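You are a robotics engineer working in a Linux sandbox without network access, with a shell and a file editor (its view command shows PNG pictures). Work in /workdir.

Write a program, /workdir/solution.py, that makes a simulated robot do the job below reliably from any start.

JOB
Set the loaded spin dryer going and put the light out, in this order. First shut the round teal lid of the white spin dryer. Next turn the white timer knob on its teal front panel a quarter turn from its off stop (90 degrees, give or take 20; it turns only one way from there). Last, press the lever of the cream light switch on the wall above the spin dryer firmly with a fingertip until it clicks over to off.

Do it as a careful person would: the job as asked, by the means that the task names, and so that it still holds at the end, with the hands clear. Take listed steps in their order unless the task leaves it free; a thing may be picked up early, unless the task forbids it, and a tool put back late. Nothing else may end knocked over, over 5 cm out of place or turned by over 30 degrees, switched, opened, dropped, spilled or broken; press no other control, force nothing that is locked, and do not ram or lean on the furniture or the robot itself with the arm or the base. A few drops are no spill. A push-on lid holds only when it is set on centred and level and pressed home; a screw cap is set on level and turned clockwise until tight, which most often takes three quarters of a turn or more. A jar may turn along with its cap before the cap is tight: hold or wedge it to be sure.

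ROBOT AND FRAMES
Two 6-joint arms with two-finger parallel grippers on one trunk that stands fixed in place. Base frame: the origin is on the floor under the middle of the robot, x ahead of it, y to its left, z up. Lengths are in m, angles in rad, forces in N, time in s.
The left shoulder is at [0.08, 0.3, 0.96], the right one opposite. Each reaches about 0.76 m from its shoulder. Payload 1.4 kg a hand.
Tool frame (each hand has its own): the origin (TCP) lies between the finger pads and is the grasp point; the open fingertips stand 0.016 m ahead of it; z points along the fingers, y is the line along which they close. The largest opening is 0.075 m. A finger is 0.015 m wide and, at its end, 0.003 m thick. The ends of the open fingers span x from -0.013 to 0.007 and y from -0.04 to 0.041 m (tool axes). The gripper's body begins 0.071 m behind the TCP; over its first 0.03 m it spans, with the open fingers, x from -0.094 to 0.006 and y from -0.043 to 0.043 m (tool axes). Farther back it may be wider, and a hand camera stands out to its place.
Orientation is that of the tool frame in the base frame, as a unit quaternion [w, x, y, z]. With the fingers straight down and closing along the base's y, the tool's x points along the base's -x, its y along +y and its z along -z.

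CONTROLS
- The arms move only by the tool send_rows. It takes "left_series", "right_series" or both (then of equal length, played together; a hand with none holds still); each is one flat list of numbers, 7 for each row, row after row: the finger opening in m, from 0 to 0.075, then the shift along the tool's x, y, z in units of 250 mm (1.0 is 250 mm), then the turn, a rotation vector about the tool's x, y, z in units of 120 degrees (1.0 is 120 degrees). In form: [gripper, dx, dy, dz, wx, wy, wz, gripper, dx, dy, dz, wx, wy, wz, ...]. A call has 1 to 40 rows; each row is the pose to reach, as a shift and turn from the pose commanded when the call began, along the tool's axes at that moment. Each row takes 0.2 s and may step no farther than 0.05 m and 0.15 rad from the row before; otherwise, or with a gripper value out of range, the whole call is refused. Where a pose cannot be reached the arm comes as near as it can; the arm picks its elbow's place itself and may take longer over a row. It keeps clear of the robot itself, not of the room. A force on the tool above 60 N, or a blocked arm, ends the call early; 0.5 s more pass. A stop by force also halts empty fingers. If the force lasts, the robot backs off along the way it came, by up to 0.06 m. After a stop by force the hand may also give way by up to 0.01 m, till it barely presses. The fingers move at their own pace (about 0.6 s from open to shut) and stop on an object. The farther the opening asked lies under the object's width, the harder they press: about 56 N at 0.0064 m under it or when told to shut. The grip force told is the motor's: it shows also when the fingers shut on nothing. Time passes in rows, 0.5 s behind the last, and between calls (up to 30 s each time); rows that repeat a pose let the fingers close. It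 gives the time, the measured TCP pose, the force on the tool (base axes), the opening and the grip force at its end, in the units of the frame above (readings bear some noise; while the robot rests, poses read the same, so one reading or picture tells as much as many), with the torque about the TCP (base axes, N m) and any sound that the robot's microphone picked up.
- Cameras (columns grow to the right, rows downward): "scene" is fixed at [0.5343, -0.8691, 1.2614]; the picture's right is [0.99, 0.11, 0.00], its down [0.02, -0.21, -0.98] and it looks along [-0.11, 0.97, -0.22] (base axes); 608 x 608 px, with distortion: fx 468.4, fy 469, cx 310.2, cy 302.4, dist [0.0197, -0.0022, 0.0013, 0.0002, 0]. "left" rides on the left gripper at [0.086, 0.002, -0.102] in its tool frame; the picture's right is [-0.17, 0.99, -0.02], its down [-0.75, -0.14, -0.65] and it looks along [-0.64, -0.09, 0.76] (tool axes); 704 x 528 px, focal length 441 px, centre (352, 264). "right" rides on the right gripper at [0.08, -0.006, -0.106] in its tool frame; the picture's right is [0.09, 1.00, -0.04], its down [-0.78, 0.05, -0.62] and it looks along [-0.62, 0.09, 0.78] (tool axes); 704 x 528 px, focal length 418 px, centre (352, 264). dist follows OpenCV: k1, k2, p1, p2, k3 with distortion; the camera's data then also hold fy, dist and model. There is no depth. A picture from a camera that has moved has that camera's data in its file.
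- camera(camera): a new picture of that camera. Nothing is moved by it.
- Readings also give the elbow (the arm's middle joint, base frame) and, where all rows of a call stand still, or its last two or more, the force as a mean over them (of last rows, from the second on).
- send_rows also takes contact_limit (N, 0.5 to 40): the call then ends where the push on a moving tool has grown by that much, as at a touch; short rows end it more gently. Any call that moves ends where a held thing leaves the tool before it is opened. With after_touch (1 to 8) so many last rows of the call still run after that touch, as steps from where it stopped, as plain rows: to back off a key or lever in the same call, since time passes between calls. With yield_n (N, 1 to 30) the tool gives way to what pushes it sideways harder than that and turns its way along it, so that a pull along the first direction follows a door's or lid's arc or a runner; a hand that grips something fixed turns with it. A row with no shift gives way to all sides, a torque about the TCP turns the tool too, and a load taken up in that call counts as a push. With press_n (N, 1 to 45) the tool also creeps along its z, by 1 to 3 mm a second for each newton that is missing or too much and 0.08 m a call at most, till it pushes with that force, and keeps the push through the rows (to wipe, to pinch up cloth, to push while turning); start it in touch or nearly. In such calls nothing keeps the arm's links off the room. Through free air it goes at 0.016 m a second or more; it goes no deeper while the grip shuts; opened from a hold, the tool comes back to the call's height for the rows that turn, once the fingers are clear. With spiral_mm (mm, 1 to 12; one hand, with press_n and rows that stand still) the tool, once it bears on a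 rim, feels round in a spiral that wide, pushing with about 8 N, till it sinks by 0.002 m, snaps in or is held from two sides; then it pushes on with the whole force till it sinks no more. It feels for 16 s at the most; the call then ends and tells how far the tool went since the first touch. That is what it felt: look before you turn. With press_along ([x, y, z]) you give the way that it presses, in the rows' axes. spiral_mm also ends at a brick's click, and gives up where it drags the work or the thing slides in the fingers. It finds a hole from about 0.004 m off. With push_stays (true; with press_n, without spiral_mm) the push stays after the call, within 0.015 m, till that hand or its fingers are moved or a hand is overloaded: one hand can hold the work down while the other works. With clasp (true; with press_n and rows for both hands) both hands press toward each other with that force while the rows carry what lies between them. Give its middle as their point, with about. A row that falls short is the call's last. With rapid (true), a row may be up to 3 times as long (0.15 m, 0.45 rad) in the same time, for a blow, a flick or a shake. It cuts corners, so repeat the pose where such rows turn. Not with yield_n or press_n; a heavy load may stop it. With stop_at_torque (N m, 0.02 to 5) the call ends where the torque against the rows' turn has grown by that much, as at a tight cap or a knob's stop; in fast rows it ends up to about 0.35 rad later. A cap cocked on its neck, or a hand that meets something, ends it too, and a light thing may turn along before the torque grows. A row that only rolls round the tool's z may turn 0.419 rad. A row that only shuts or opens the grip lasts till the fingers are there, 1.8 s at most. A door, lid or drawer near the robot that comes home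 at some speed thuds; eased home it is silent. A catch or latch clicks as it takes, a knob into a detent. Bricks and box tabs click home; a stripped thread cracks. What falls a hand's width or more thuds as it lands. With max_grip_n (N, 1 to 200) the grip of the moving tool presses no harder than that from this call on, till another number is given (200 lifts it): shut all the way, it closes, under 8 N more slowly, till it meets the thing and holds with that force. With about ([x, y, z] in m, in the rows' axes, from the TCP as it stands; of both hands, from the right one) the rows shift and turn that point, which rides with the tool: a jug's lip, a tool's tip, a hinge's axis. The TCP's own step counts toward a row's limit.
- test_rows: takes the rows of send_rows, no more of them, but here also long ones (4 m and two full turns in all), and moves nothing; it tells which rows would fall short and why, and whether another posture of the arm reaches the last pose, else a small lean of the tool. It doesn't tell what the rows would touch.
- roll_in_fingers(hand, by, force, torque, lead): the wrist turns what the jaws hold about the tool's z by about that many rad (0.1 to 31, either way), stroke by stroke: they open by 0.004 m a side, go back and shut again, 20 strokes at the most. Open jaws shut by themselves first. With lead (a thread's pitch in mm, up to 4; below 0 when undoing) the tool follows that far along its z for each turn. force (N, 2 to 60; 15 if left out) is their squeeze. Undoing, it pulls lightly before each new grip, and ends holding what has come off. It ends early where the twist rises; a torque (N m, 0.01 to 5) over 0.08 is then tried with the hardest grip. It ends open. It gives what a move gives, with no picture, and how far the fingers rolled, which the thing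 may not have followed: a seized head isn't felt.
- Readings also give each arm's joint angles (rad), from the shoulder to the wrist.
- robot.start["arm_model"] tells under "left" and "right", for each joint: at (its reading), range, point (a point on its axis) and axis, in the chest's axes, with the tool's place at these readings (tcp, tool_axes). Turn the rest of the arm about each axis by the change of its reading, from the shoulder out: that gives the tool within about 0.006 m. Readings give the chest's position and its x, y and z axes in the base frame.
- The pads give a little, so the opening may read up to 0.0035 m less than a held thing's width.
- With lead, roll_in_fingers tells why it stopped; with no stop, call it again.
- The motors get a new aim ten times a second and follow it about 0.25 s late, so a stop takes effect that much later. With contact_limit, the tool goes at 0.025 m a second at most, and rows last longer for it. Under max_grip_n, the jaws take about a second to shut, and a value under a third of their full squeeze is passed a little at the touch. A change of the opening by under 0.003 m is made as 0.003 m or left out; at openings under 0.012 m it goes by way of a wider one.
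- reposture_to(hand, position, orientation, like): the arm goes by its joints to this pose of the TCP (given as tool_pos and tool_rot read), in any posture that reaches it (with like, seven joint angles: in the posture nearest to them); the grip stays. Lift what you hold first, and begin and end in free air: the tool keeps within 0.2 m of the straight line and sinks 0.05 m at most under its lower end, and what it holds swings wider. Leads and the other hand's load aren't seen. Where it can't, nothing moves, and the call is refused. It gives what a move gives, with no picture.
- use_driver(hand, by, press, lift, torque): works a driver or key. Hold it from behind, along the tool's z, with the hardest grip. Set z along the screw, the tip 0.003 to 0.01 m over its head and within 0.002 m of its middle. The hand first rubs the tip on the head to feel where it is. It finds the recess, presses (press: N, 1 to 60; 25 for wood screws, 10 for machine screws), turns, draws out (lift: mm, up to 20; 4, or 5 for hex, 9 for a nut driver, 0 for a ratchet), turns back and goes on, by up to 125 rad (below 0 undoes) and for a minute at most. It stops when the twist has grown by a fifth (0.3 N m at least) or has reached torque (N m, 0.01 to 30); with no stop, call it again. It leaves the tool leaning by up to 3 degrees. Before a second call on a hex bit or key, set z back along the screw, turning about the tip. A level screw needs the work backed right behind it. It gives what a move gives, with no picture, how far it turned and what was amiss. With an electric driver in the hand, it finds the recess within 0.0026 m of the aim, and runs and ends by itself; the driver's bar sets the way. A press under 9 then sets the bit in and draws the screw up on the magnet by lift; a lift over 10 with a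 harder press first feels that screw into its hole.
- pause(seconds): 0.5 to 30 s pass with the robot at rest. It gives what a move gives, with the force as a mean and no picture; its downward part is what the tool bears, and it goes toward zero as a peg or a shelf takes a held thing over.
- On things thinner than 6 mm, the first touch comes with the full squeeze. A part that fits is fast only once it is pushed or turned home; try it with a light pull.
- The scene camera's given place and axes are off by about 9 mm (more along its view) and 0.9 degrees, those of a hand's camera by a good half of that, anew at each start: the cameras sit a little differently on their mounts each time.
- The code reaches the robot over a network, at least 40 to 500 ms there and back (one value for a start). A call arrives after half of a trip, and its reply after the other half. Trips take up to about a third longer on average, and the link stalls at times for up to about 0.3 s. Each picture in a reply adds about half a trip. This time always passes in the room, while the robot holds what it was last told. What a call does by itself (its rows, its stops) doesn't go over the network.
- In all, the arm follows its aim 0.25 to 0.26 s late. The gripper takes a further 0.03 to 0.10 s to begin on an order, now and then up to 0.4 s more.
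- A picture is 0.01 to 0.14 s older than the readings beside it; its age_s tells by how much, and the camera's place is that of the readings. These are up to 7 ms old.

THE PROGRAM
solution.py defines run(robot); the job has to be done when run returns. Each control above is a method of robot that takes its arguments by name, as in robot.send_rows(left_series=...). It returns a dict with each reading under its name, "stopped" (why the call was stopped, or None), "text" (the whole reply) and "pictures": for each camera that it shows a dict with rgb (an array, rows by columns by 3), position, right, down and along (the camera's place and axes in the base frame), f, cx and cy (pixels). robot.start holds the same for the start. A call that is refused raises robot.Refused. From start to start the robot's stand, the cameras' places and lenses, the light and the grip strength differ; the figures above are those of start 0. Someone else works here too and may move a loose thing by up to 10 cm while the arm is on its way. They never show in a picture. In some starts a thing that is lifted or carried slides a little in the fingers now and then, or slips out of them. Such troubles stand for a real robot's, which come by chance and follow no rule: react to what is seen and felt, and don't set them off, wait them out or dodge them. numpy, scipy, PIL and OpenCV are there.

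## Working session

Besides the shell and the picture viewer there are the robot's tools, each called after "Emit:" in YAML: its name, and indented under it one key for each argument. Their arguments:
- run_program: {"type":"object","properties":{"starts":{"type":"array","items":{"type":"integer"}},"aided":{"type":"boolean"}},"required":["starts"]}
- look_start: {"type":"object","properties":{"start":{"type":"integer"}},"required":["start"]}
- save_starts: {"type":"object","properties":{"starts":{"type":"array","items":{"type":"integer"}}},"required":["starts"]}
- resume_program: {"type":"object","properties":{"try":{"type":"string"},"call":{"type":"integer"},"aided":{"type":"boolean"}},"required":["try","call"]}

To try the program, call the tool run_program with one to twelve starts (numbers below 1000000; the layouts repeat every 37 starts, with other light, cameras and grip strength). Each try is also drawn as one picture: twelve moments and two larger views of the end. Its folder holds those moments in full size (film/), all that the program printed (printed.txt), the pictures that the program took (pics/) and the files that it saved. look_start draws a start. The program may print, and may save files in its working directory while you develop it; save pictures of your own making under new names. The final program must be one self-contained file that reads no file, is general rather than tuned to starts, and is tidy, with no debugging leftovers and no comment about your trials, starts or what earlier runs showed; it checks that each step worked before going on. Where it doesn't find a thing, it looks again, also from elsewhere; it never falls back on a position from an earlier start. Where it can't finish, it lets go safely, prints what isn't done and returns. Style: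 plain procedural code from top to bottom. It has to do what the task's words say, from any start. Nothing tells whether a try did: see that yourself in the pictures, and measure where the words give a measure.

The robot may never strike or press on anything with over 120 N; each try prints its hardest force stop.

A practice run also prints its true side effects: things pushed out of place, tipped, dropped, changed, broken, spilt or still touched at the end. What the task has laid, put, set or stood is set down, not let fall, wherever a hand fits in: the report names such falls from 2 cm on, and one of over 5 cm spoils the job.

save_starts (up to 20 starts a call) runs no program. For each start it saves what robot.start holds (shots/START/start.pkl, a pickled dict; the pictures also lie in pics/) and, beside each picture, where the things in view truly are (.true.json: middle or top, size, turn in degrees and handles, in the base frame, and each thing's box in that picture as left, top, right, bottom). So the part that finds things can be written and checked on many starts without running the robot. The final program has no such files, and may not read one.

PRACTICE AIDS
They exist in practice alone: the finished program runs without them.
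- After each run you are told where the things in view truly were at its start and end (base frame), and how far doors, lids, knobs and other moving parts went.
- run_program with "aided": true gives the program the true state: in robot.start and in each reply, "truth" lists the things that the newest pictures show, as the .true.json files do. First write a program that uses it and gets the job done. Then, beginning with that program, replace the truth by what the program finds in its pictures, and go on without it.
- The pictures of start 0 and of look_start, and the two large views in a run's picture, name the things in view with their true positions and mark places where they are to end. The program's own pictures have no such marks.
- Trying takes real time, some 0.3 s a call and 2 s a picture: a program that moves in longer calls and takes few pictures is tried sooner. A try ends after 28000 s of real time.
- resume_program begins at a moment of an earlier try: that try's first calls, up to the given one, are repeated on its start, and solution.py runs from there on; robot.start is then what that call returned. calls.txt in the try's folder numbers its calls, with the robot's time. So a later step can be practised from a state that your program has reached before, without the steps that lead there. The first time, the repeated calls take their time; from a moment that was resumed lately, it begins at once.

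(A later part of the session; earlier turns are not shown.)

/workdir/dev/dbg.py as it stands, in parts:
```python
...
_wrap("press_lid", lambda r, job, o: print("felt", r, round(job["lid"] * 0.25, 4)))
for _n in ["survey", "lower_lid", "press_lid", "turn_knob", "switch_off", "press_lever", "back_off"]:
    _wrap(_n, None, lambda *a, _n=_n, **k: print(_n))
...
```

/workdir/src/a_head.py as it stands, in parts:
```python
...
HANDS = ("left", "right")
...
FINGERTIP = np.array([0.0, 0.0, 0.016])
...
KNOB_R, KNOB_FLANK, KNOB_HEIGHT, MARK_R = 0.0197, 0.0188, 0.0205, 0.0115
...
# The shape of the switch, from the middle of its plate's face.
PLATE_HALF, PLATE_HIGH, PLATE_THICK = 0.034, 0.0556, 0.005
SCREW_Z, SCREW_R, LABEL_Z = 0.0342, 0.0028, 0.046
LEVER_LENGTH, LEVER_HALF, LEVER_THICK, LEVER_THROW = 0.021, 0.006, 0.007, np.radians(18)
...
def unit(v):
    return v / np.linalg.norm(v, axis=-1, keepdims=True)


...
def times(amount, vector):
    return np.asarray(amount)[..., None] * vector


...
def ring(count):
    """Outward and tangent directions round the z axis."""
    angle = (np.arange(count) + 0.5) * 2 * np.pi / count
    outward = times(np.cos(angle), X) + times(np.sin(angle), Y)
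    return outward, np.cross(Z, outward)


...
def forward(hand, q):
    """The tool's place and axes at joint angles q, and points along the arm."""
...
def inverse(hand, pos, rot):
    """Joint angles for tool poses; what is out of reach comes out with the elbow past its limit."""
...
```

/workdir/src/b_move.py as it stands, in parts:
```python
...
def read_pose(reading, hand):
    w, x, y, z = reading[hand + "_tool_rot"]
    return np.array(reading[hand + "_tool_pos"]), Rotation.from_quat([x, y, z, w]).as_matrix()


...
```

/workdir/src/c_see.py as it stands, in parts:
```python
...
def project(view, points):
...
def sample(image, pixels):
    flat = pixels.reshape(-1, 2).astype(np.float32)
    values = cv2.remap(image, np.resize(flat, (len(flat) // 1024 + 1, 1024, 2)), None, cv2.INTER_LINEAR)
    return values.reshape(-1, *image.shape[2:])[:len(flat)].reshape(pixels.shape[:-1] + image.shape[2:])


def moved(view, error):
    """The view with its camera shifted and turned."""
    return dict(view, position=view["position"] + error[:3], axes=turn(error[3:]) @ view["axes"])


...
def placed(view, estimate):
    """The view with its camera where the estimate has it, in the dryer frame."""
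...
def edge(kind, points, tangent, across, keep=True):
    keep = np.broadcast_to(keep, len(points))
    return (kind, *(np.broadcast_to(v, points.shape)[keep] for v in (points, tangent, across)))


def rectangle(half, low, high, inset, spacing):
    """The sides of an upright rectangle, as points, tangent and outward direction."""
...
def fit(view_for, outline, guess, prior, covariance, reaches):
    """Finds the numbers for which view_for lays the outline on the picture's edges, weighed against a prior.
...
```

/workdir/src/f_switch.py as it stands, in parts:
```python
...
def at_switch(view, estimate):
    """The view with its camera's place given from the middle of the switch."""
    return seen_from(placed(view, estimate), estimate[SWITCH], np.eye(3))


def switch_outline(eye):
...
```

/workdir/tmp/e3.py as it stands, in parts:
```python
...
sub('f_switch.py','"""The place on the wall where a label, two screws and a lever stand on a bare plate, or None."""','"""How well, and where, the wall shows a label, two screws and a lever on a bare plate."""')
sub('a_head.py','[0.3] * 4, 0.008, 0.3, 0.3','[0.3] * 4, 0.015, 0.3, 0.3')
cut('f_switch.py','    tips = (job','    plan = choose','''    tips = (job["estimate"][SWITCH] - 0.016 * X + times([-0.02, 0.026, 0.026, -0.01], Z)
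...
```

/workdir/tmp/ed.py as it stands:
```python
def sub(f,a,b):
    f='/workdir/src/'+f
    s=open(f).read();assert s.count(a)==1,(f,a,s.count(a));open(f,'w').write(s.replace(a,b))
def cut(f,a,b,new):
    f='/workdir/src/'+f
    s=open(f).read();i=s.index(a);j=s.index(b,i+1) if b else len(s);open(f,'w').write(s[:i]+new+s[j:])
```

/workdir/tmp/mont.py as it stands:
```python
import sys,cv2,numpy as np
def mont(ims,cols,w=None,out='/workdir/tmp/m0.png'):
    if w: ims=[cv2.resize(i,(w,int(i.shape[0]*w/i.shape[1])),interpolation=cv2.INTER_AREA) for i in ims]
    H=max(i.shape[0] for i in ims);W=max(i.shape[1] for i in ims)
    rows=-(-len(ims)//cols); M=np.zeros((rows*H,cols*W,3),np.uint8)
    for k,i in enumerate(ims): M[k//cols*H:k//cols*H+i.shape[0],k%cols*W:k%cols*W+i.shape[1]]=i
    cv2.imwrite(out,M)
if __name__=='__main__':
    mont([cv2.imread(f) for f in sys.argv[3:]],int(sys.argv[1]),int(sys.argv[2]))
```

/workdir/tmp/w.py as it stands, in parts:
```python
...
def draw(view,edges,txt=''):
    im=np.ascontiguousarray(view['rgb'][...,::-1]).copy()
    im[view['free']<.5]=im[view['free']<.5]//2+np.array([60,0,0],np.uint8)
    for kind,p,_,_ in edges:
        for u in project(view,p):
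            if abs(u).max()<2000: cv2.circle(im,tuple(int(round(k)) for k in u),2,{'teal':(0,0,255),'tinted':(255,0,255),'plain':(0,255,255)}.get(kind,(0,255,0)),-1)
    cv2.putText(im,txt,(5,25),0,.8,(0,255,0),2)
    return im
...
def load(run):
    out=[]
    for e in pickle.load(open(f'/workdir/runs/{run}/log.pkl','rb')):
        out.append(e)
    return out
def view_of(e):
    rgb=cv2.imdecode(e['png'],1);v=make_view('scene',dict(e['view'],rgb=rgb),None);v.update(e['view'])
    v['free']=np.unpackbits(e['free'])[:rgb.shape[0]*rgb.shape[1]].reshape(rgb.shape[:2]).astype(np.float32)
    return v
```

```bash
cd /workdir/tmp && for s in 24 6; do sed -n '/^switch_off/,$p' ../runs/011_start$s/trace.txt | cut -c1-150; done; cat > v6.py <<'EOF'
exec(open('w.py').read())
import sys
ims=[]
for s in sys.argv[1:]:
    for e in [e for e in load(s) if 'press_lever' in e['where']][:3]:
            v=view_of(e);P=at_switch(v,e.get('after',e['estimate']));P['free']=P['free']*0+1
            im=draw(P,switch_outline(P['position']),f'{s}')
            for u in project(v,np.array([FINGERTIP+(0.004,0,0),FINGERTIP-(.005,0,0)])): cv2.circle(im,tuple(int(k) for k in u),2,(0,0,255),-1)
            ims.append(im[:350,170:520])
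mont(ims[0::3]+ims[1::3]+ims[2::3],len(ims)//3)
EOF
python3 v6.py 011_start{24,32,10,29,35,6}
```

```text
switch_off
    l t 119.1 at [0.062 0.177 0.599] lag [1. 2. 0.] F [ 0. -1.  2.] g 0.0748 [-0.0, 3.9, 36.0]  
  view 16 left
  fit True 63 0.88 jump [0. 0. 0.] [-0.  0. -0.] dryer [ 0.523 -0.064  0.678  0.808] sw [0.403 0.145 0.572]
press_lever
  choose left z [ 0.936 -0.341  0.087] x [ 0.082 -0.03  -0.996] joint 0.22 room 0.050
    l t 124.1 at [0.305 0.177 0.55 ] lag [-2.  3.  6.] F [-1.  3.  1.] g 0.0748 [-0.0, 3.9, 36.0]  
  view 17 left
  fit True 46 0.88 jump [-0. -0. -0.] [ 0.  0. -0.] dryer [ 0.523 -0.064  0.678  0.809] sw [0.404 0.152 0.574]
    l t 129.4 at [0.305 0.177 0.55 ] lag [-2.  3.  6.] F [-1. -0.  1.] g 0.0 [-0.0, 3.9, 36.0]  
    l t 131.8 at [0.352 0.166 0.6  ] lag [-2.  3.  3.] F [-5.  7. -7.] g 0.0 [-0.0, 3.9, 36.0]  
    l t 132.6 at [0.354 0.164 0.597] lag [-3.  3.  3.] F [-6.  9. -8.] g 0.0 [-0.0, 3.9, 36.0]  
    l t 134.2 at [0.381 0.155 0.603] lag [-2.  3.  5.] F [-2.  2. -0.] g 0.0 [-0.0, 3.9, 36.0]  
    l t 135.0 at [0.381 0.154 0.602] lag [-3.  3.  7.] F [ 3. -6.  6.] g 0.0 [-0.0, 3.9, 36.0]  
    l t 135.8 at [0.382 0.153 0.596] lag [-2.  1.  2.] F [ 1. -3.  1.] g 0.0 [-0.0, 3.9, 36.0]  
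    l t 136.6 at [0.382 0.154 0.597] lag [-2.  1.  1.] F [-2.  3. -2.] g 0.0 [-0.0, 3.9, 36.0]  
    l t 137.4 at [0.382 0.154 0.601] lag [-2.  2.  3.] F [ 1. -2.  2.] g 0.0 [-0.0, 3.9, 36.0]  
  view 18 left
    l t 139.5 at [0.384 0.154 0.604] lag [-3.  2.  5.] F [-5.  7. -6.] g 0.0 [-0.0, 3.9, 36.0]  
    l t 140.5 at [0.388 0.152 0.603] lag [-3.  3.  5.] F [-4.  5. -5.] g 0.0 [-0.0, 3.9, 36.0]  
    l t 141.5 at [0.392 0.151 0.604] lag [-3.  2.  5.] F [-3.  5. -4.] g 0.0 [-0.0, 3.9, 36.0]  
    l t 142.7 at [0.395 0.149 0.604] lag [-3.  2.  5.] F [-3.  4. -2.] g 0.0 [-0.0, 3.9, 36.0]  
    l t 143.8 at [0.397 0.149 0.603] lag [-4.  3.  4.] F [-3.  2.  1.] g 0.0 [-0.0, 3.9, 36.0]  
    l t 144.7 at [0.402 0.15  0.601] lag [-2.  3.  4.] F [1. 0. 0.] g 0.0 [-0.0, 3.9, 36.0]  
    l t 145.4 at [0.405 0.149 0.599] lag [-1.  2.  4.] F [ 1. -1. -0.] g 0.0 [-0.0, 3.9, 35.7]  
T [-4.9 -1.2  2.8  6.4  8.4 12.8 16.1]
    l t 150.3 at [0.31  0.178 0.541] lag [ 3. -4. -6.] F [ 4. -5.  3.] g 0.0 [-0.0, 3.9, 35.6]  
    l t 152.7 at [0.351 0.166 0.601] lag [-3.  2.  4.] F [-4.  6. -6.] g 0.0 [-0.0, 3.9, 35.6]  
    l t 153.5 at [0.354 0.164 0.597] lag [-3.  2.  3.] F [-5.  4. -4.] g 0.0 [-0.0, 3.9, 35.6]  
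    l t 155.1 at [0.382 0.154 0.6  ] lag [-2.  2.  4.] F [-6.  7. -6.] g 0.0 [-0.0, 3.9, 35.6]  
    l t 157.1 at [0.38  0.152 0.59 ] lag [-4. -0.  8.] F [ 1. -4.  5.] g 0.0 [-0.0, 3.9, 35.7]  
    l t 158.3 at [0.379 0.152 0.589] lag [-5.  1. 15.] F [ 1. -5.  6.] g 0.0 [-0.0, 3.9, 35.8]  
    l t 159.6 at [0.378 0.153 0.588] lag [-7.  2. 22.] F [ 1. -4.  7.] g 0.0 [-0.0, 3.9, 35.8]  
    l t 160.8 at [0.377 0.153 0.587] lag [-8.  3. 29.] F [-2.  1.  4.] g 0.0 [-0.0, 3.9, 35.8]  
    l t 162.0 at [0.375 0.154 0.586] lag [-10.   4.  36.] F [-1. -4.  6.] g 0.0 [-0.0, 3.9, 35.7]  
    l t 163.2 at [0.374 0.154 0.584] lag [-11.   4.  43.] F [-1. -4.  7.] g 0.0 [-0.0, 3.9, 35.7]  
    l t 164.2 at [0.374 0.154 0.583] lag [-12.   5.  49.] F [-1. -1.  6.] g 0.0 [-0.0, 3.9, 35.5]  
    l t 165.2 at [0.374 0.155 0.581] lag [-12.   6.  56.] F [ 0. -6.  7.] g 0.0 [-0.0, 3.9, 35.4]  
    l t 166.2 at [0.373 0.155 0.579] lag [-13.   6.  61.] F [-0. -1.  5.] g 0.0 [-0.0, 3.9, 35.2]  
    l t 167.2 at [0.381 0.152 0.523] lag [-3.  1. 13.] F [ 1. -1.  1.] g 0.0 [-0.0, 3.9, 35.9]  
push 0.08700000000000001 None
  view 19 left
    l t 170.7 at [0.31  0.178 0.545] lag [ 3. -3. -1.] F [ 3. -5.  2.] g 0.0 [-0.0, 3.9, 35.9]  
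    l t 172.3 at [0.31  0.178 0.542] lag [ 2. -3. -5.] F [ 1. -1.  0.] g 0.0748 [-0.0, 3.9, 35.9]  
  view 20 left
  fit True 45 0.87 jump [-0. -0. -0.] [ 0.  0. -0.] dryer [ 0.523 -0.064  0.678  0.809] sw [0.403 0.15  0.575]
press_lever -> False
    l t 177.5 at [0.004 0.389 0.326] lag [ 2. -2.  2.] F [ 0. -4.  3.] g 0.0748 [-0.0, 3.9, 35.9]  
    r t 178.7 at [-0.294  0.115  0.327] lag [ 2. -1.  2.] F [-0.  0. -0.] g 0.075 [-0.0, 3.9, 35.9]  
switch_off
    l t 107.2 at [0.185 0.172 0.6  ] lag [-3.  4. -1.] F [ 1.  2. -7.] g 0.0745 [-0.0, 3.9, 36.0]  
  view 13 left
  fit True 49 0.82 jump [ 1. -0.  0.] [0. 0. 0.] dryer [0.402 0.351 0.677 1.618] sw [0.397 0.147 0.577]
press_lever
  choose left z [1. 0. 0.] x [ 0.  0. -1.] joint 0.57 room 0.036
    l t 114.0 at [0.297 0.152 0.564] lag [2. 5. 7.] F [0. 1. 2.] g 0.0745 [-0.0, 3.9, 36.0]  
  view 14 left
  fit True 59 0.92 jump [-0. -0. -0.] [-0. -0. -0.] dryer [0.402 0.351 0.677 1.618] sw [0.401 0.143 0.578]
    l t 119.8 at [0.295 0.149 0.56 ] lag [1. 2. 3.] F [1. 0. 1.] g 0.0 [-0.0, 3.9, 36.0]  
    l t 121.7 at [0.348 0.144 0.604] lag [-1.  1. -0.] F [-5.  3. -7.] g 0.0 [-0.0, 3.9, 36.0]  
    l t 123.0 at [0.376 0.144 0.604] lag [-2.  1.  0.] F [-3.  1. -3.] g 0.0 [-0.0, 3.9, 36.0]  
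  view 15 left
    l t 125.4 at [0.38  0.144 0.604] lag [-2.  1.  0.] F [-2.  1. -1.] g 0.0 [-0.0, 3.9, 36.0]  
    l t 126.3 at [0.383 0.144 0.605] lag [-3.  1.  1.] F [-3.  3. -4.] g 0.0 [-0.0, 3.9, 36.0]  
    l t 127.2 at [0.388 0.144 0.605] lag [-2.  1.  1.] F [-3.  2. -4.] g 0.0 [-0.0, 3.9, 36.0]  
    l t 128.1 at [0.391 0.143 0.606] lag [-3. -0.  2.] F [-4.  0. -3.] g 0.0 [-0.0, 3.9, 36.0]  
    l t 129.0 at [0.391 0.143 0.606] lag [-7. -0.  2.] F [-7.  2. -5.] g 0.0 [-0.0, 3.9, 36.0]  
    l t 129.9 at [0.391 0.143 0.606] lag [-10.   0.   2.] F [-10.   2.  -5.] g 0.0 [-0.0, 3.9, 36.0]  
    l t 130.8 at [0.392 0.144 0.606] lag [-14.   0.   2.] F [-13.   2.  -5.] g 0.0 [-0.0, 3.9, 36.0]  
T [-4.7 -1.7  3.3  6.   6.4  6.8  7. ]
    l t 133.7 at [0.302 0.142 0.558] lag [ 4. -1. -0.] F [ 3. -3.  4.] g 0.0 [-0.0, 3.9, 35.6]  
    l t 135.6 at [0.345 0.146 0.604] lag [-4.  2. -0.] F [-4.  3. -5.] g 0.0 [-0.0, 3.9, 35.6]  
    l t 136.5 at [0.349 0.143 0.604] lag [-3.  1. -0.] F [-3.  2. -5.] g 0.0 [-0.0, 3.9, 35.6]  
    l t 137.8 at [0.377 0.142 0.603] lag [-4.  1. -1.] F [-4.  3. -6.] g 0.0 [-0.0, 3.9, 35.6]  
    l t 139.4 at [0.38  0.142 0.597] lag [-0. -0.  8.] F [ 2. -3.  5.] g 0.0 [-0.0, 3.9, 35.8]  
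    l t 140.5 at [0.38  0.142 0.596] lag [-1.  0. 15.] F [ 2. -3.  5.] g 0.0 [-0.0, 3.9, 35.8]  
    l t 141.6 at [0.38  0.142 0.596] lag [-1.  1. 23.] F [ 3. -3.  6.] g 0.0 [-0.0, 3.9, 35.8]  
    l t 142.7 at [0.38  0.142 0.595] lag [-1.  1. 30.] F [ 2. -2.  7.] g 0.0 [-0.0, 3.9, 35.6]  
    l t 143.8 at [0.38  0.142 0.595] lag [-2.  1. 38.] F [ 1. -1.  5.] g 0.0 [-0.0, 3.9, 35.4]  
    l t 144.9 at [0.38  0.142 0.594] lag [-2.  1. 45.] F [ 3. -3.  7.] g 0.0 [-0.0, 3.9, 35.4]  
    l t 146.0 at [0.379 0.141 0.594] lag [-3.  1. 53.] F [ 4. -3.  8.] g 0.0 [-0.0, 3.9, 35.0]  
    l t 147.1 at [0.378 0.141 0.593] lag [-4.  1. 60.] F [ 5. -3.  8.] g 0.0 [-0.0, 3.9, 34.8]  
    l t 148.2 at [0.378 0.141 0.593] lag [-4.  1. 68.] F [ 4. -3.  9.] g 0.0 [-0.0, 3.9, 34.5]  
    l t 149.3 at [0.378 0.142 0.592] lag [-4.  1. 75.] F [ 5. -3. 10.] g 0.0 [-0.0, 3.9, 34.5]  
    l t 150.4 at [0.377 0.142 0.591] lag [-5.  1. 82.] F [ 6. -2. 10.] g 0.0 [-0.0, 3.9, 34.1]  
    l t 151.5 at [0.377 0.142 0.59 ] lag [-6.  2. 89.] F [ 7. -4. 11.] g 0.0 [-0.0, 3.9, 33.8]  
    l t 152.6 at [0.375 0.142 0.578] lag [-7.  1. 85.] F [ 1. -1.  8.] g 0.0 [-0.0, 3.9, -0.0] {'heard': 'click'} ['heard: click']
push 0.111 click
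  view 16 left
    l t 157.1 at [0.301 0.143 0.556] lag [ 2. -0. -2.] F [ 3. -2.  4.] g 0.0 [-0.0, 3.9, -0.0]  
    l t 158.9 at [0.299 0.145 0.556] lag [ 1.  2. -2.] F [ 1. -0.  1.] g 0.0751 [-0.0, 3.9, -0.0]  
  view 17 left
  fit True 56 0.88 jump [ 0. -0. -0.] [0. 0. 0.] dryer [0.402 0.351 0.677 1.618] sw [0.401 0.144 0.578]
press_lever -> True
    l t 165.1 at [0.049 0.16  0.323] lag [ 0.  2. -2.] F [ 2.  3. -4.] g 0.0751 [-0.0, 3.9, -0.0]  
    r t 166.4 at [-0.453  0.283  0.323] lag [-1.  0. -2.] F [-2. -1. -2.] g 0.0751 [-0.0, 3.9, -0.0]  
```

View /workdir/tmp/m0.png

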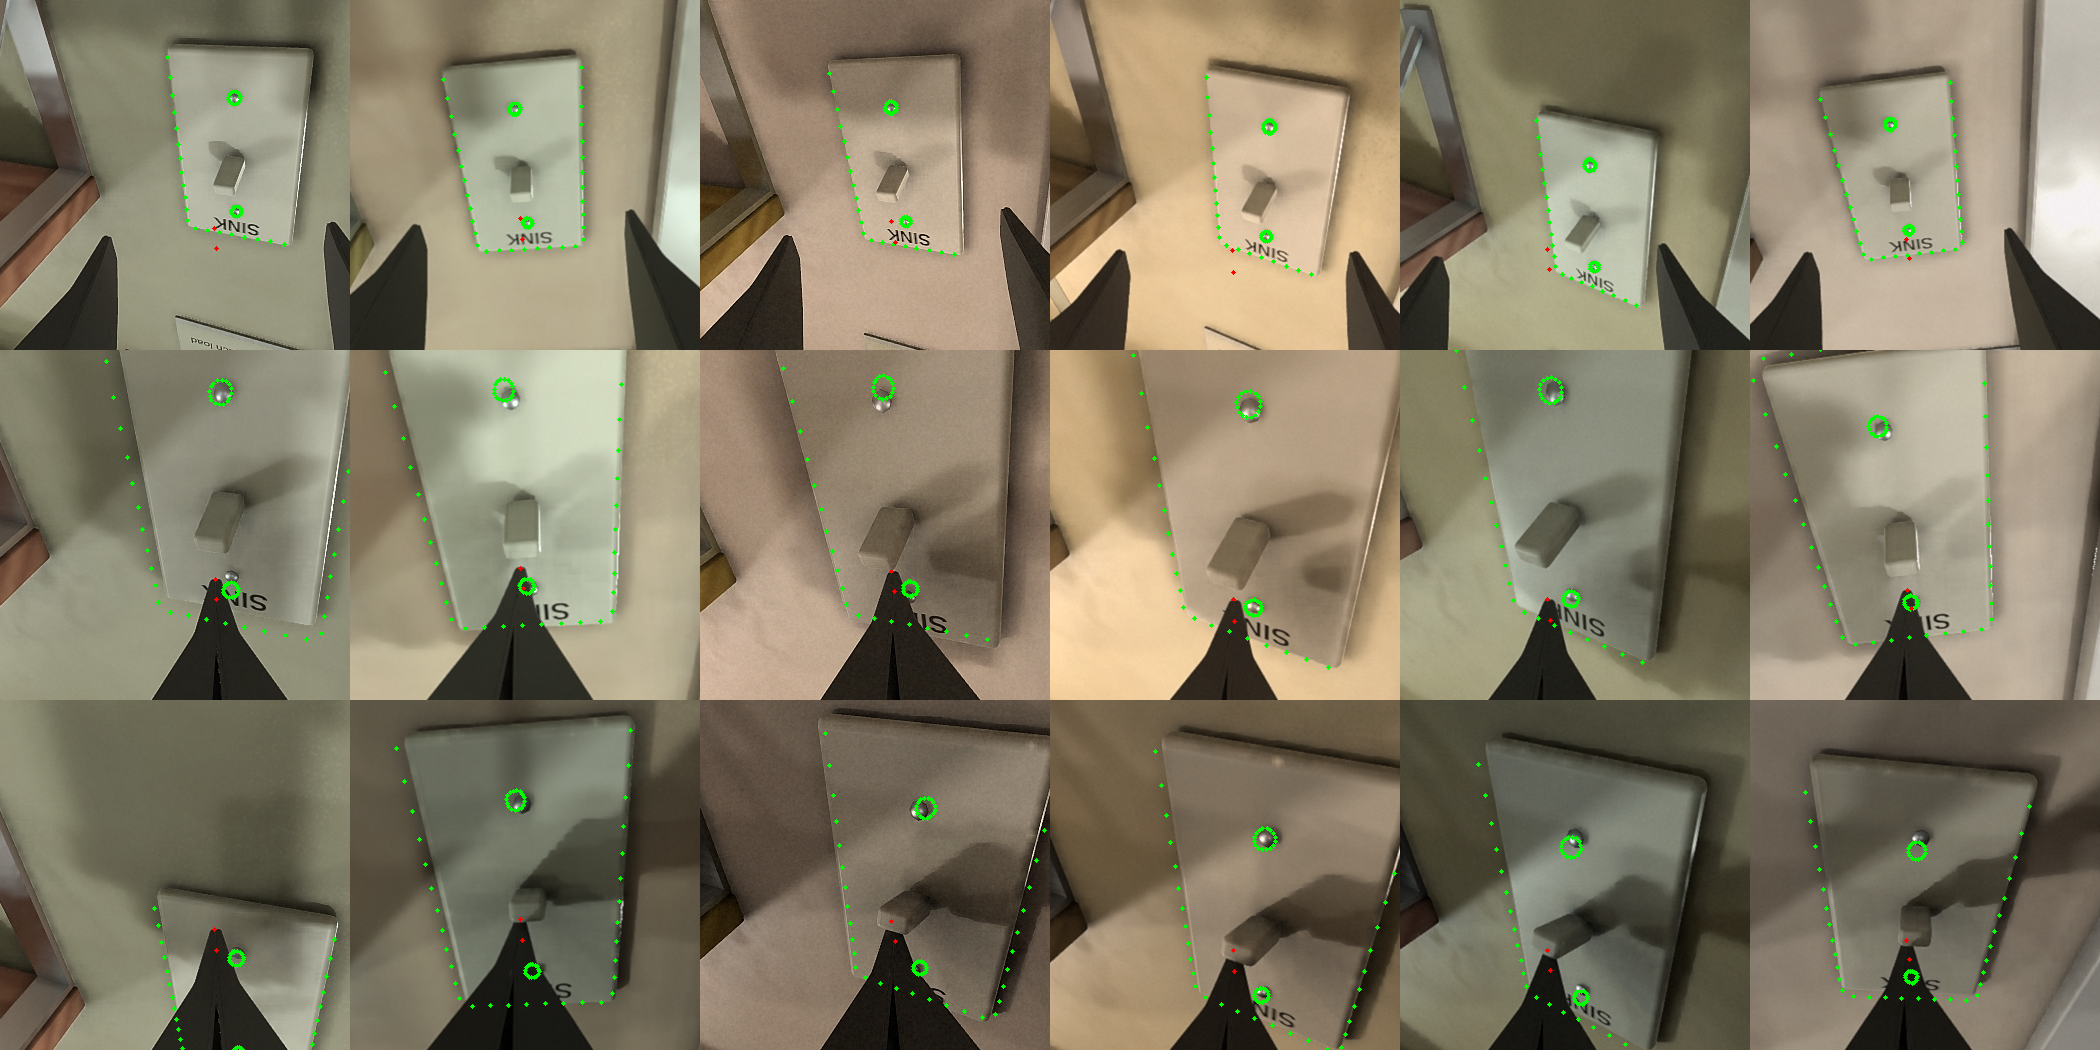

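```bash
cd /workdir/tmp && cat > v7.py <<'EOF'
exec(open('w.py').read())
import matplotlib
EOF
python3 v7.py 2>&1 | tail -1; cat > v7.py <<'EOF'
exec(open('w.py').read())
def jac(h,q):
    p,R,_=forward(h,q);P,RR,_=forward(h,q+1e-6*np.eye(6))
    return np.c_[(P-p)/1e-6,Rotation.from_matrix(RR@R.T).as_rotvec()/1e-6]
for s in (24,32,10,29,35,6):
    M=pickle.load(open(f'../runs/011_start{s}/mov.pkl','rb'))
    for hand in HANDS:
        D=[];T=[];F=[]
        for h,aim,R,tr,wh in M:
            if h!=hand: continue
            q=inverse(h,*read_pose(R,h))
            if q[2]<.8: continue
            D.append(q-aim);T.append(jac(h,q)@np.r_[R[h+'_contact_force'],R[h+'_moment']]);F.append('travel' in wh)
        D=np.array(D);T=np.array(T);F=np.array(F)
        print(s,hand[0],'K',np.array([np.polyfit(D[:,j],T[:,j],1)[0] for j in range(6)]).round(1),'corr',np.array([np.corrcoef(D[:,j],T[:,j])[0,1] for j in range(6)]).round(2),'lo',(np.percentile(D[F],15,axis=0)*1000).round(),'hi',(np.percentile(D[F],85,axis=0)*1000).round())
M=pickle.load(open(f'../runs/011_start24/mov.pkl','rb'));prev=None
for h,aim,R,tr,wh in M:
    if 'press_lever' in wh:
        q=inverse(h,*read_pose(R,h))
        if prev is not None: print('dq',((q-prev)*1000).round(),'lag',((q-aim)*1000).round(),'el %.2f'%q[2])
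        prev=q
for s in (24,32,10,29,35,6): print(s,np.degrees(load(f'011_start{s}')[-1]['estimate'][25:31]).round(1))
EOF
python3 v7.py
```

```text
ModuleNotFoundError: No module named 'matplotlib'
24 l K [84.1 67.9 83.4 10.2 -1.   1. ] corr [ 0.69  0.66  0.88  0.34 -0.01  0.04] lo [ -3. -14.  -8. -10.  -5. -10.] hi [ 4.  5. 12. 10.  8.  4.]
24 r K [ 46.9  60.2 -19.1  -7.1  -2.4   3.7] corr [ 0.35  0.58 -0.12 -0.08 -0.04  0.27] lo [-3. -1. -7. -6. -6. -4.] hi [ 2.  3. -4. 10.  2.  6.]
32 l K [41.5 63.1 56.8  8.3 11.1 -1. ] corr [ 0.57  0.81  0.52  0.24  0.33 -0.06] lo [ -6. -12.  -8.  -9.  -8.  -7.] hi [10.  4. 14. 11. 10.  7.]
32 r K [ 21.2  19.  207.4 -95.1 -38.6  24. ] corr [ 0.56  0.21  0.92 -0.65 -0.77  0.6 ] lo [-1. -4. -7. -9. -5. -1.] hi [ 2.  7.  4.  7. -2. 11.]
10 l K [16.7 80.4 83.2 14.3 30.8  1.1] corr [0.15 0.85 0.78 0.61 0.62 0.04] lo [-7. -6. -7. -5. -3. -5.] hi [ 3.  4. 13. 17.  8.  2.]
10 r K [30.4 37.9 87.   2.3 28.6  6.3] corr [0.48 0.52 0.75 0.12 0.74 0.92] lo [-1. -2. -9. -6. -4. -4.] hi [4. 4. 7. 4. 4. 6.]
29 l K [56.5 65.9 94.5 -0.4  2.6  4.9] corr [ 0.63  0.65  0.82 -0.01  0.05  0.31] lo [ -3. -12. -10.  -8. -10.  -4.] hi [10.  3.  9. 11.  6. 14.]
29 r K [ 55.9  70.1  27.2   4.3 -27.4   5. ] corr [ 0.76  0.64  0.2   0.04 -0.53  0.41] lo [-8. -5. -4. -6. -3.  0.] hi [ 2. -2.  0. 10.  7.  6.]
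35 l K [ 68.5  48.2 107.7  16.6  -0.9  -2.9] corr [ 0.64  0.51  0.86  0.35 -0.02 -0.12] lo [ -3.  -8. -11.  -4.  -2. -10.] hi [ 4. 10. 10.  8.  4.  4.]
35 r K [ 51.4  25.2  59.2 -61.8  -5.4   1.6] corr [ 0.58  0.33  0.77 -0.61 -0.13  0.14] lo [ -2. -20.  -8.  -8. -11.  -1.] hi [ 5.  5. 16.  8.  6.  9.]
6 l K [33.4 70.2 81.5 12.7 18.7  9.1] corr [0.42 0.79 0.93 0.76 0.57 0.32] lo [ -6. -14. -10.  -5.  -6.  -7.] hi [ 5.  4. 12. 11.  8.  2.]
6 r K [-6.1 -7.3 71.2  7.6  0.9  1.8] corr [-0.14 -0.16  0.58  0.13  0.02  0.23] lo [-11.  -5.  -1.  -5.   1.  -9.] hi [-4.  5.  8.  2.  4.  3.]
dq [ 1. -1.  4. -6. -0.  3.] lag [  1. -14.   6.  -7.  -3.  -1.] el 1.46
dq [  79.  216. -505.  303.  -73.   -7.] lag [ -2. -15.  17. -11.   6.   2.] el 0.96
dq [ 1. 10. -7. -1. -1. -1.] lag [ -3. -14.  15.  -8.   6.   1.] el 0.95
dq [  37.  165. -288.  124.  -36.   -2.] lag [-2. -9. -2.  4.  5.  3.] el 0.66
dq [-2. -1.  6. -5.  2.  0.] lag [ -3.  -5. -16.  14.   7.   4.] el 0.67
dq [ 1. -0. 17. -6. -1. -1.] lag [ -3.  -1. -14.  19.   7.   3.] el 0.68
dq [ 1. -2. -2.  1. -1.  1.] lag [-3. -7.  5.  2.  6.  4.] el 0.68
dq [  1.   6. -23.  12.  -0.  -1.] lag [-2. -4. -4.  5.  6.  2.] el 0.66
dq [  3.  23. -47.  20.  -4.   1.] lag [ -3. -10.   1.   1.   7.   4.] el 0.61
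dq [  4.  33. -58.  27.  -1.  -1.] lag [ -4. -11.   5.  -1.  11.   3.] el 0.55
dq [  6.  46. -89.  42.  -9.  -1.] lag [-3. -7. -5.  5.  7.  3.] el 0.47
dq [   4.   74. -142.   69.   -3.   -1.] lag [ -4.   2. -22.  13.   8.   2.] el 0.32
dq [  5.  19. -37.  23.  -6.   1.] lag [ -4. -36.  52. -17.   6.   4.] el 0.29
dq [  7.  -5.  27. -29.  -4.  -2.] lag [ -2. -45.  78. -42.   7.   3.] el 0.31
dq [  4.  27. -40.   9.  -2.  -1.] lag [ -2. -22.  39. -30.   9.   3.] el 0.27
dq [-136. -603. 1185. -562.  126.   10.] lag [  3.  15. -10.  13.  -5.  -5.] el 1.46
dq [  66.  208. -512.  285.  -60.   -8.] lag [ -3. -12.   8.  -3.   6.  -3.] el 0.95
dq [ 2. 11. -4. -3. -0. -1.] lag [-4. -9.  2.  4.  7. -4.] el 0.94
dq [  35.  161. -267.  102.  -30.    3.] lag [-4. -7.  3. -5. 13.  4.] el 0.68
dq [ -3. -42. 126. -95.  -1.  -0.] lag [ -8.   2. -22.   0.  11.   3.] el 0.80
dq [ -2. -25.  61. -55.   1.   0.] lag [ -9.  -4. -26.  -9.  12.   3.] el 0.86
dq [ -1. -20.  54. -55.  -1.   0.] lag [-10.  -7. -30. -21.  11.   4.] el 0.92
dq [ -1. -18.  53. -56.   0.   1.] lag [-11. -12. -31. -37.  12.   5.] el 0.97
dq [ -1. -16.  51. -59.   0.  -1.] lag [-12. -18. -30. -57.  12.   4.] el 1.02
dq [ -1. -11.  37. -45.   0.   0.] lag [-14. -20. -38. -65.  12.   4.] el 1.06
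dq [  2. -14.  45. -51.  -9.   1.] lag [-12. -26. -36. -80.   4.   6.] el 1.10
dq [ -0.  -7.  34. -47.   1.  -1.] lag [-12. -27. -43. -92.   5.   4.] el 1.14
dq [ -1.  -9.  39. -47.  -2.   0.] lag [ -13.  -32.  -42. -105.    3.    5.] el 1.18
dq [ 9. 20. 71. 53. -1. -1.] lag [ -4. -10.  -8. -19.   1.   4.] el 1.25
dq [-100. -242.  218.   47.   96.    8.] lag [  5.  12.  -4. -12. -11.  -3.] el 1.47
dq [-3.  1.  1. 12.  9.  1.] lag [ 2. 13. -4. -0. -2. -2.] el 1.47
24 [ 1.2  0.4  0.2  4.7 -0.8  2.1]
32 [-0.2 -0.7  0.6  0.6 -0.5  0.2]
10 [-0.8 -1.5  0.1  0.3 -0.4 -0.5]
29 [-0.8  0.1 -0.4 -3.2  1.7  2.5]
35 [0.3 0.3 0.2 1.1 0.1 4.4]
6 [ 0.5 -0.7  0.8  1.9  0.1 -2.2]
```

```bash
cd /workdir/tmp && python3 - <<'EOF'
from ed import *
sub('a_head.py','0.0342, 0.0028, 0.046','0.035, 0.0029, 0.047')
sub('a_head.py','0.034, 0.0556, 0.005','0.0348, 0.0569, 0.005')
EOF
cat > v8.py <<'EOF'
exec(open('w.py').read())
def out4(eye):
    edges = [edge("faint", p + PLATE_THICK / 2 * X, tangent, outward) for p, tangent, outward in rectangle(PLATE_HALF, -PLATE_HIGH, PLATE_HIGH, 0.005, 0.009)]
    return edges+switch_outline(eye)[4:]
ims=[]
for s in (24,32,10,29,35,6):
    L=[e for e in load(f'011_start{s}') if 'press_lever' in e['where']]
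    for k in (0,1):
        e=L[k];v=view_of(e);P=at_switch(v,e.get('after',e['estimate']));txt=''
        for O in (switch_outline,out4):
            F=[fit(lambda x:moved(P,x),O,np.r_[-d*unit(P['position']),0,0,0],np.zeros(6),np.diag([.02]*3+[.05]*3)**2,(10,8,6,4,3,3)) for d in (0,-.005,-.01,-.015)]
            c,sh,x,C=max(F,key=lambda f:f[0]*f[1]);txt+=' | %d %.2f '%(c,sh)+str((x[:3]*1000).round())+str(np.degrees(x[3:]).round(1))
        print(s,k,txt);P=moved(P,x)
        z,y=np.mgrid[.07:-.07:-.0003,.05:-.05:-.0003]
        im=np.ascontiguousarray(sample(v['rgb'],project(P,times(y,Y)+times(z,Z)))[...,::-1])
        for q in np.concatenate([x[1] for x in out4(P['position'])]):
            q=P['position']+(q-P['position'])*P['position'][0]/(P['position'][0]-q[0])
            cv2.circle(im,(int(round((.05-q[1])/.0003)),int(round((.07-q[2])/.0003))),1,(0,0,255),-1)
        ims.append(im)
mont(ims[0::2]+ims[1::2],6)
EOF
python3 v8.py
```

```text
24 0  | 45 0.85 [-5.  4. -2.][-0.   0.4 -0.6] | 67 0.91 [-3.  3. -1.][-0.2  0.2 -0.7]
24 1  | 43 0.88 [-15.   7.  -5.][ 0.3  0.2 -1. ] | 45 0.87 [-15.   7.  -5.][ 0.2  0.1 -1.1]
32 0  | 60 0.91 [-5.  1. -3.][ 0.3 -0.1  0.1] | 67 0.91 [-4.  1. -1.][ 0.3  0.1 -0.1]
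32 1  | 41 0.85 [-6. -0. -3.][ 0.2  0.4 -0.4] | 41 0.85 [-6. -0. -3.][ 0.2  0.4 -0.4]
10 0  | 43 0.81 [-3.  2. -3.][-0.1 -0.2 -0.2] | 65 0.88 [-0. -1. -4.][-0.3 -0.8  0.2]
10 1  | 26 0.87 [-1.  2. -4.][ 0.1 -0.1 -0. ] | 38 0.90 [-5.  2. -5.][-0.4 -0.   0.5]
29 0  | 44 0.83 [-5.  3. -2.][ 0.2  0.4 -0.2] | 62 0.84 [-2.  2. -1.][-0.1  0.1 -0.4]
29 1  | 38 0.86 [-4.  2. -5.][-0.3 -0.2 -0.5] | 51 0.89 [-4.  2. -4.][-0.1 -0.1 -0.5]
35 0  | 44 0.83 [-5.  5. -2.][-0.1  0.7 -0.6] | 60 0.81 [-2.  1. -1.][-0.4  0.2 -0.3]
35 1  | 38 0.81 [-6.  4. -3.][-0.6  0.4 -0.6] | 47 0.82 [-4.  2. -3.][-0.5 -0.  -0.4]
6 0  | 61 0.92 [-6.  1. -1.][ 0.1  0.3 -0. ] | 68 0.92 [-5.  1. -0.][ 0.1  0.4 -0.2]
6 1  | 43 0.88 [-7.  0. -2.][-0.2  0.8 -0.5] | 43 0.88 [-7.  0. -2.][-0.2  0.8 -0.5]
```

View /workdir/tmp/m0.png

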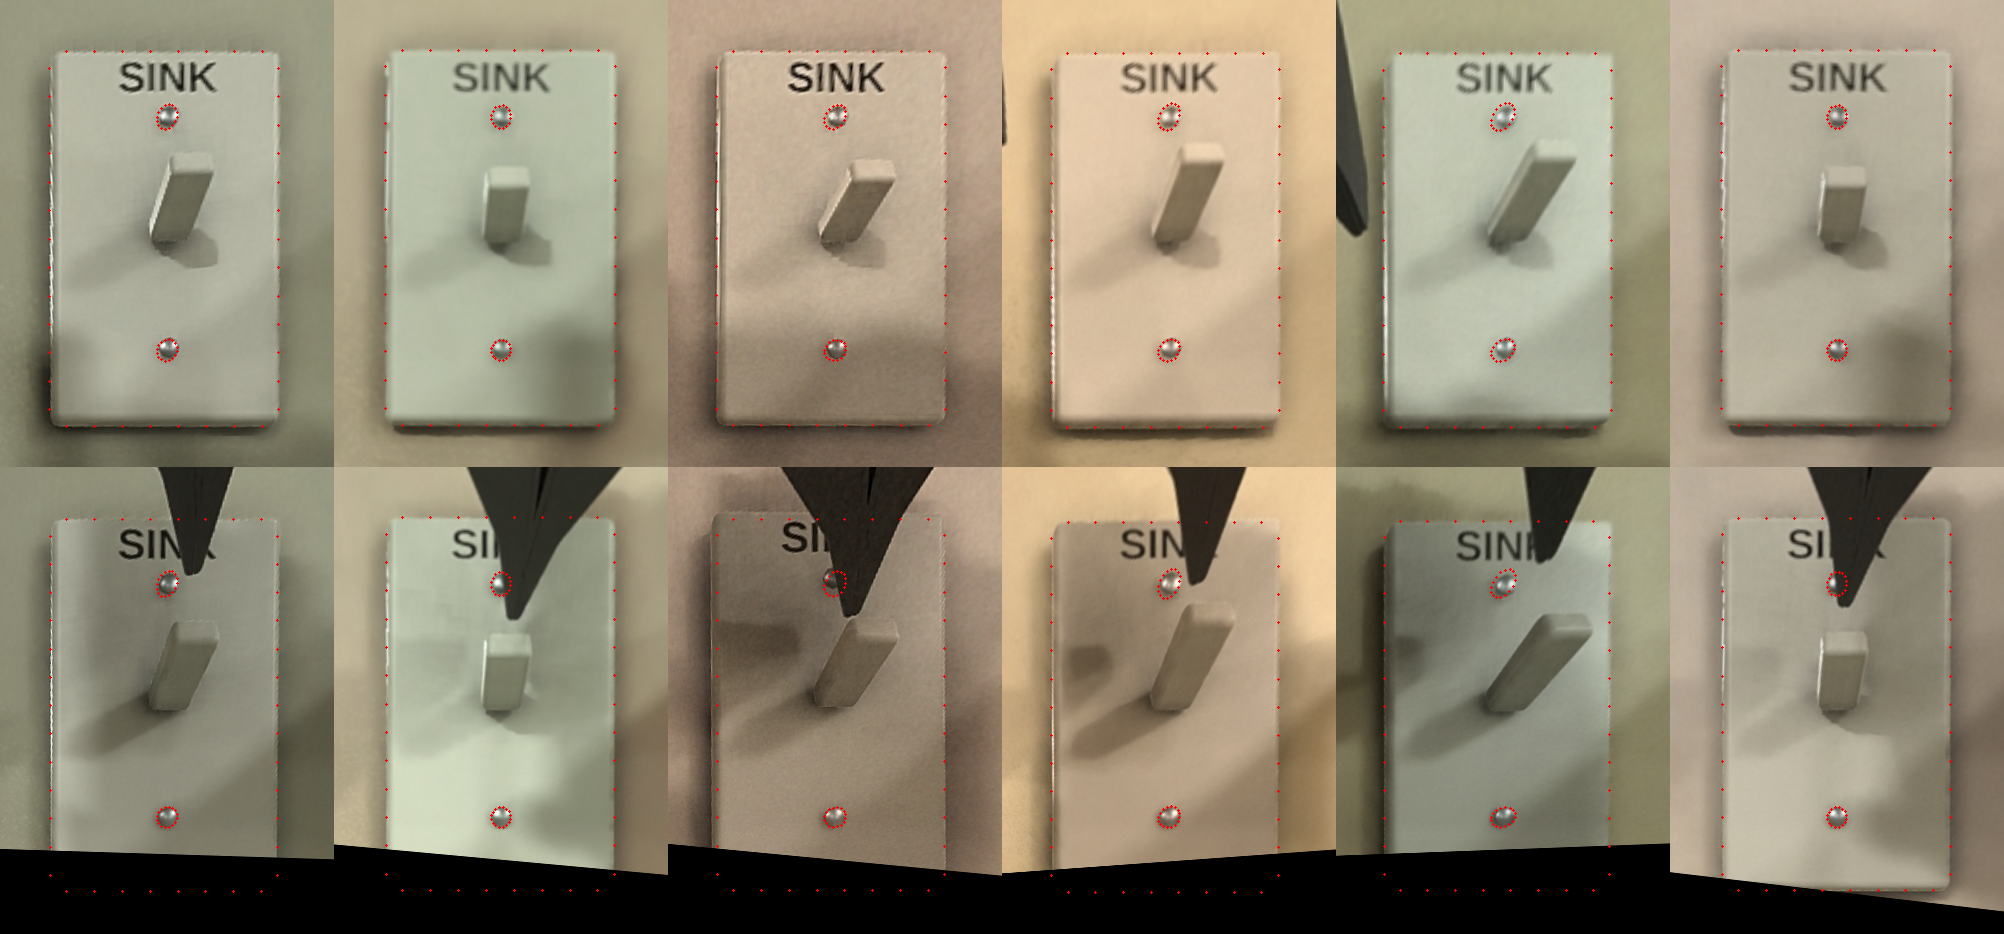

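```bash
cd /workdir/tmp && cat > v9.py <<'EOF'
exec(open('w.py').read())
import sys
ims=[]
for s in sys.argv[1:]:
    L=[e for e in load(s) if 'turn_knob' in e['where']]
    e=L[1];v=placed(view_of(e),e['after']);c=project(v,-KNOB_HEIGHT*X)
    a=np.round(c).astype(int)-100;Zm=2
    im=cv2.warpAffine(v['rgb'][...,::-1],np.float32([[Zm,0,-Zm*a[0]],[0,Zm,-Zm*a[1]]]),(400,400),flags=cv2.INTER_CUBIC)
    im=np.uint8(255*(im/255.)**.7)
    M=[m for m in pickle.load(open(f'../runs/{s}/mov.pkl','rb'))] if os.path.exists(f'../runs/{s}/mov.pkl') else []
    tr=max([m[3][1] or 0 for m in M if m[3]],default=0)
    for ang in (0,30,60,90,120):
        u=(project(v,-KNOB_HEIGHT*X+MARK_R*(np.cos(np.radians(ang))*Y+np.sin(np.radians(ang))*Z))-a)*Zm
        cv2.circle(im,tuple(int(k) for k in u),2,(0,255,0) if ang==90 else (255,0,0),-1)
    for o in ring(24)[0][:,[2,0,1]]:
        u=(project(v,-KNOB_FLANK*X+KNOB_R*o)-a)*Zm;cv2.circle(im,tuple(int(k) for k in u),1,(0,255,255),-1)
    cv2.putText(im,'%s %.0f %.2f'%(s,tr,-unit(v['position']+KNOB_HEIGHT*X)[0]),(5,20),0,.6,(0,255,0),2);ims.append(im)
mont(ims,5)
EOF
python3 v9.py 011_start{24,32,10,29,35,6} 009_start{21,36,18,2}
```

```text
(no output)
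```

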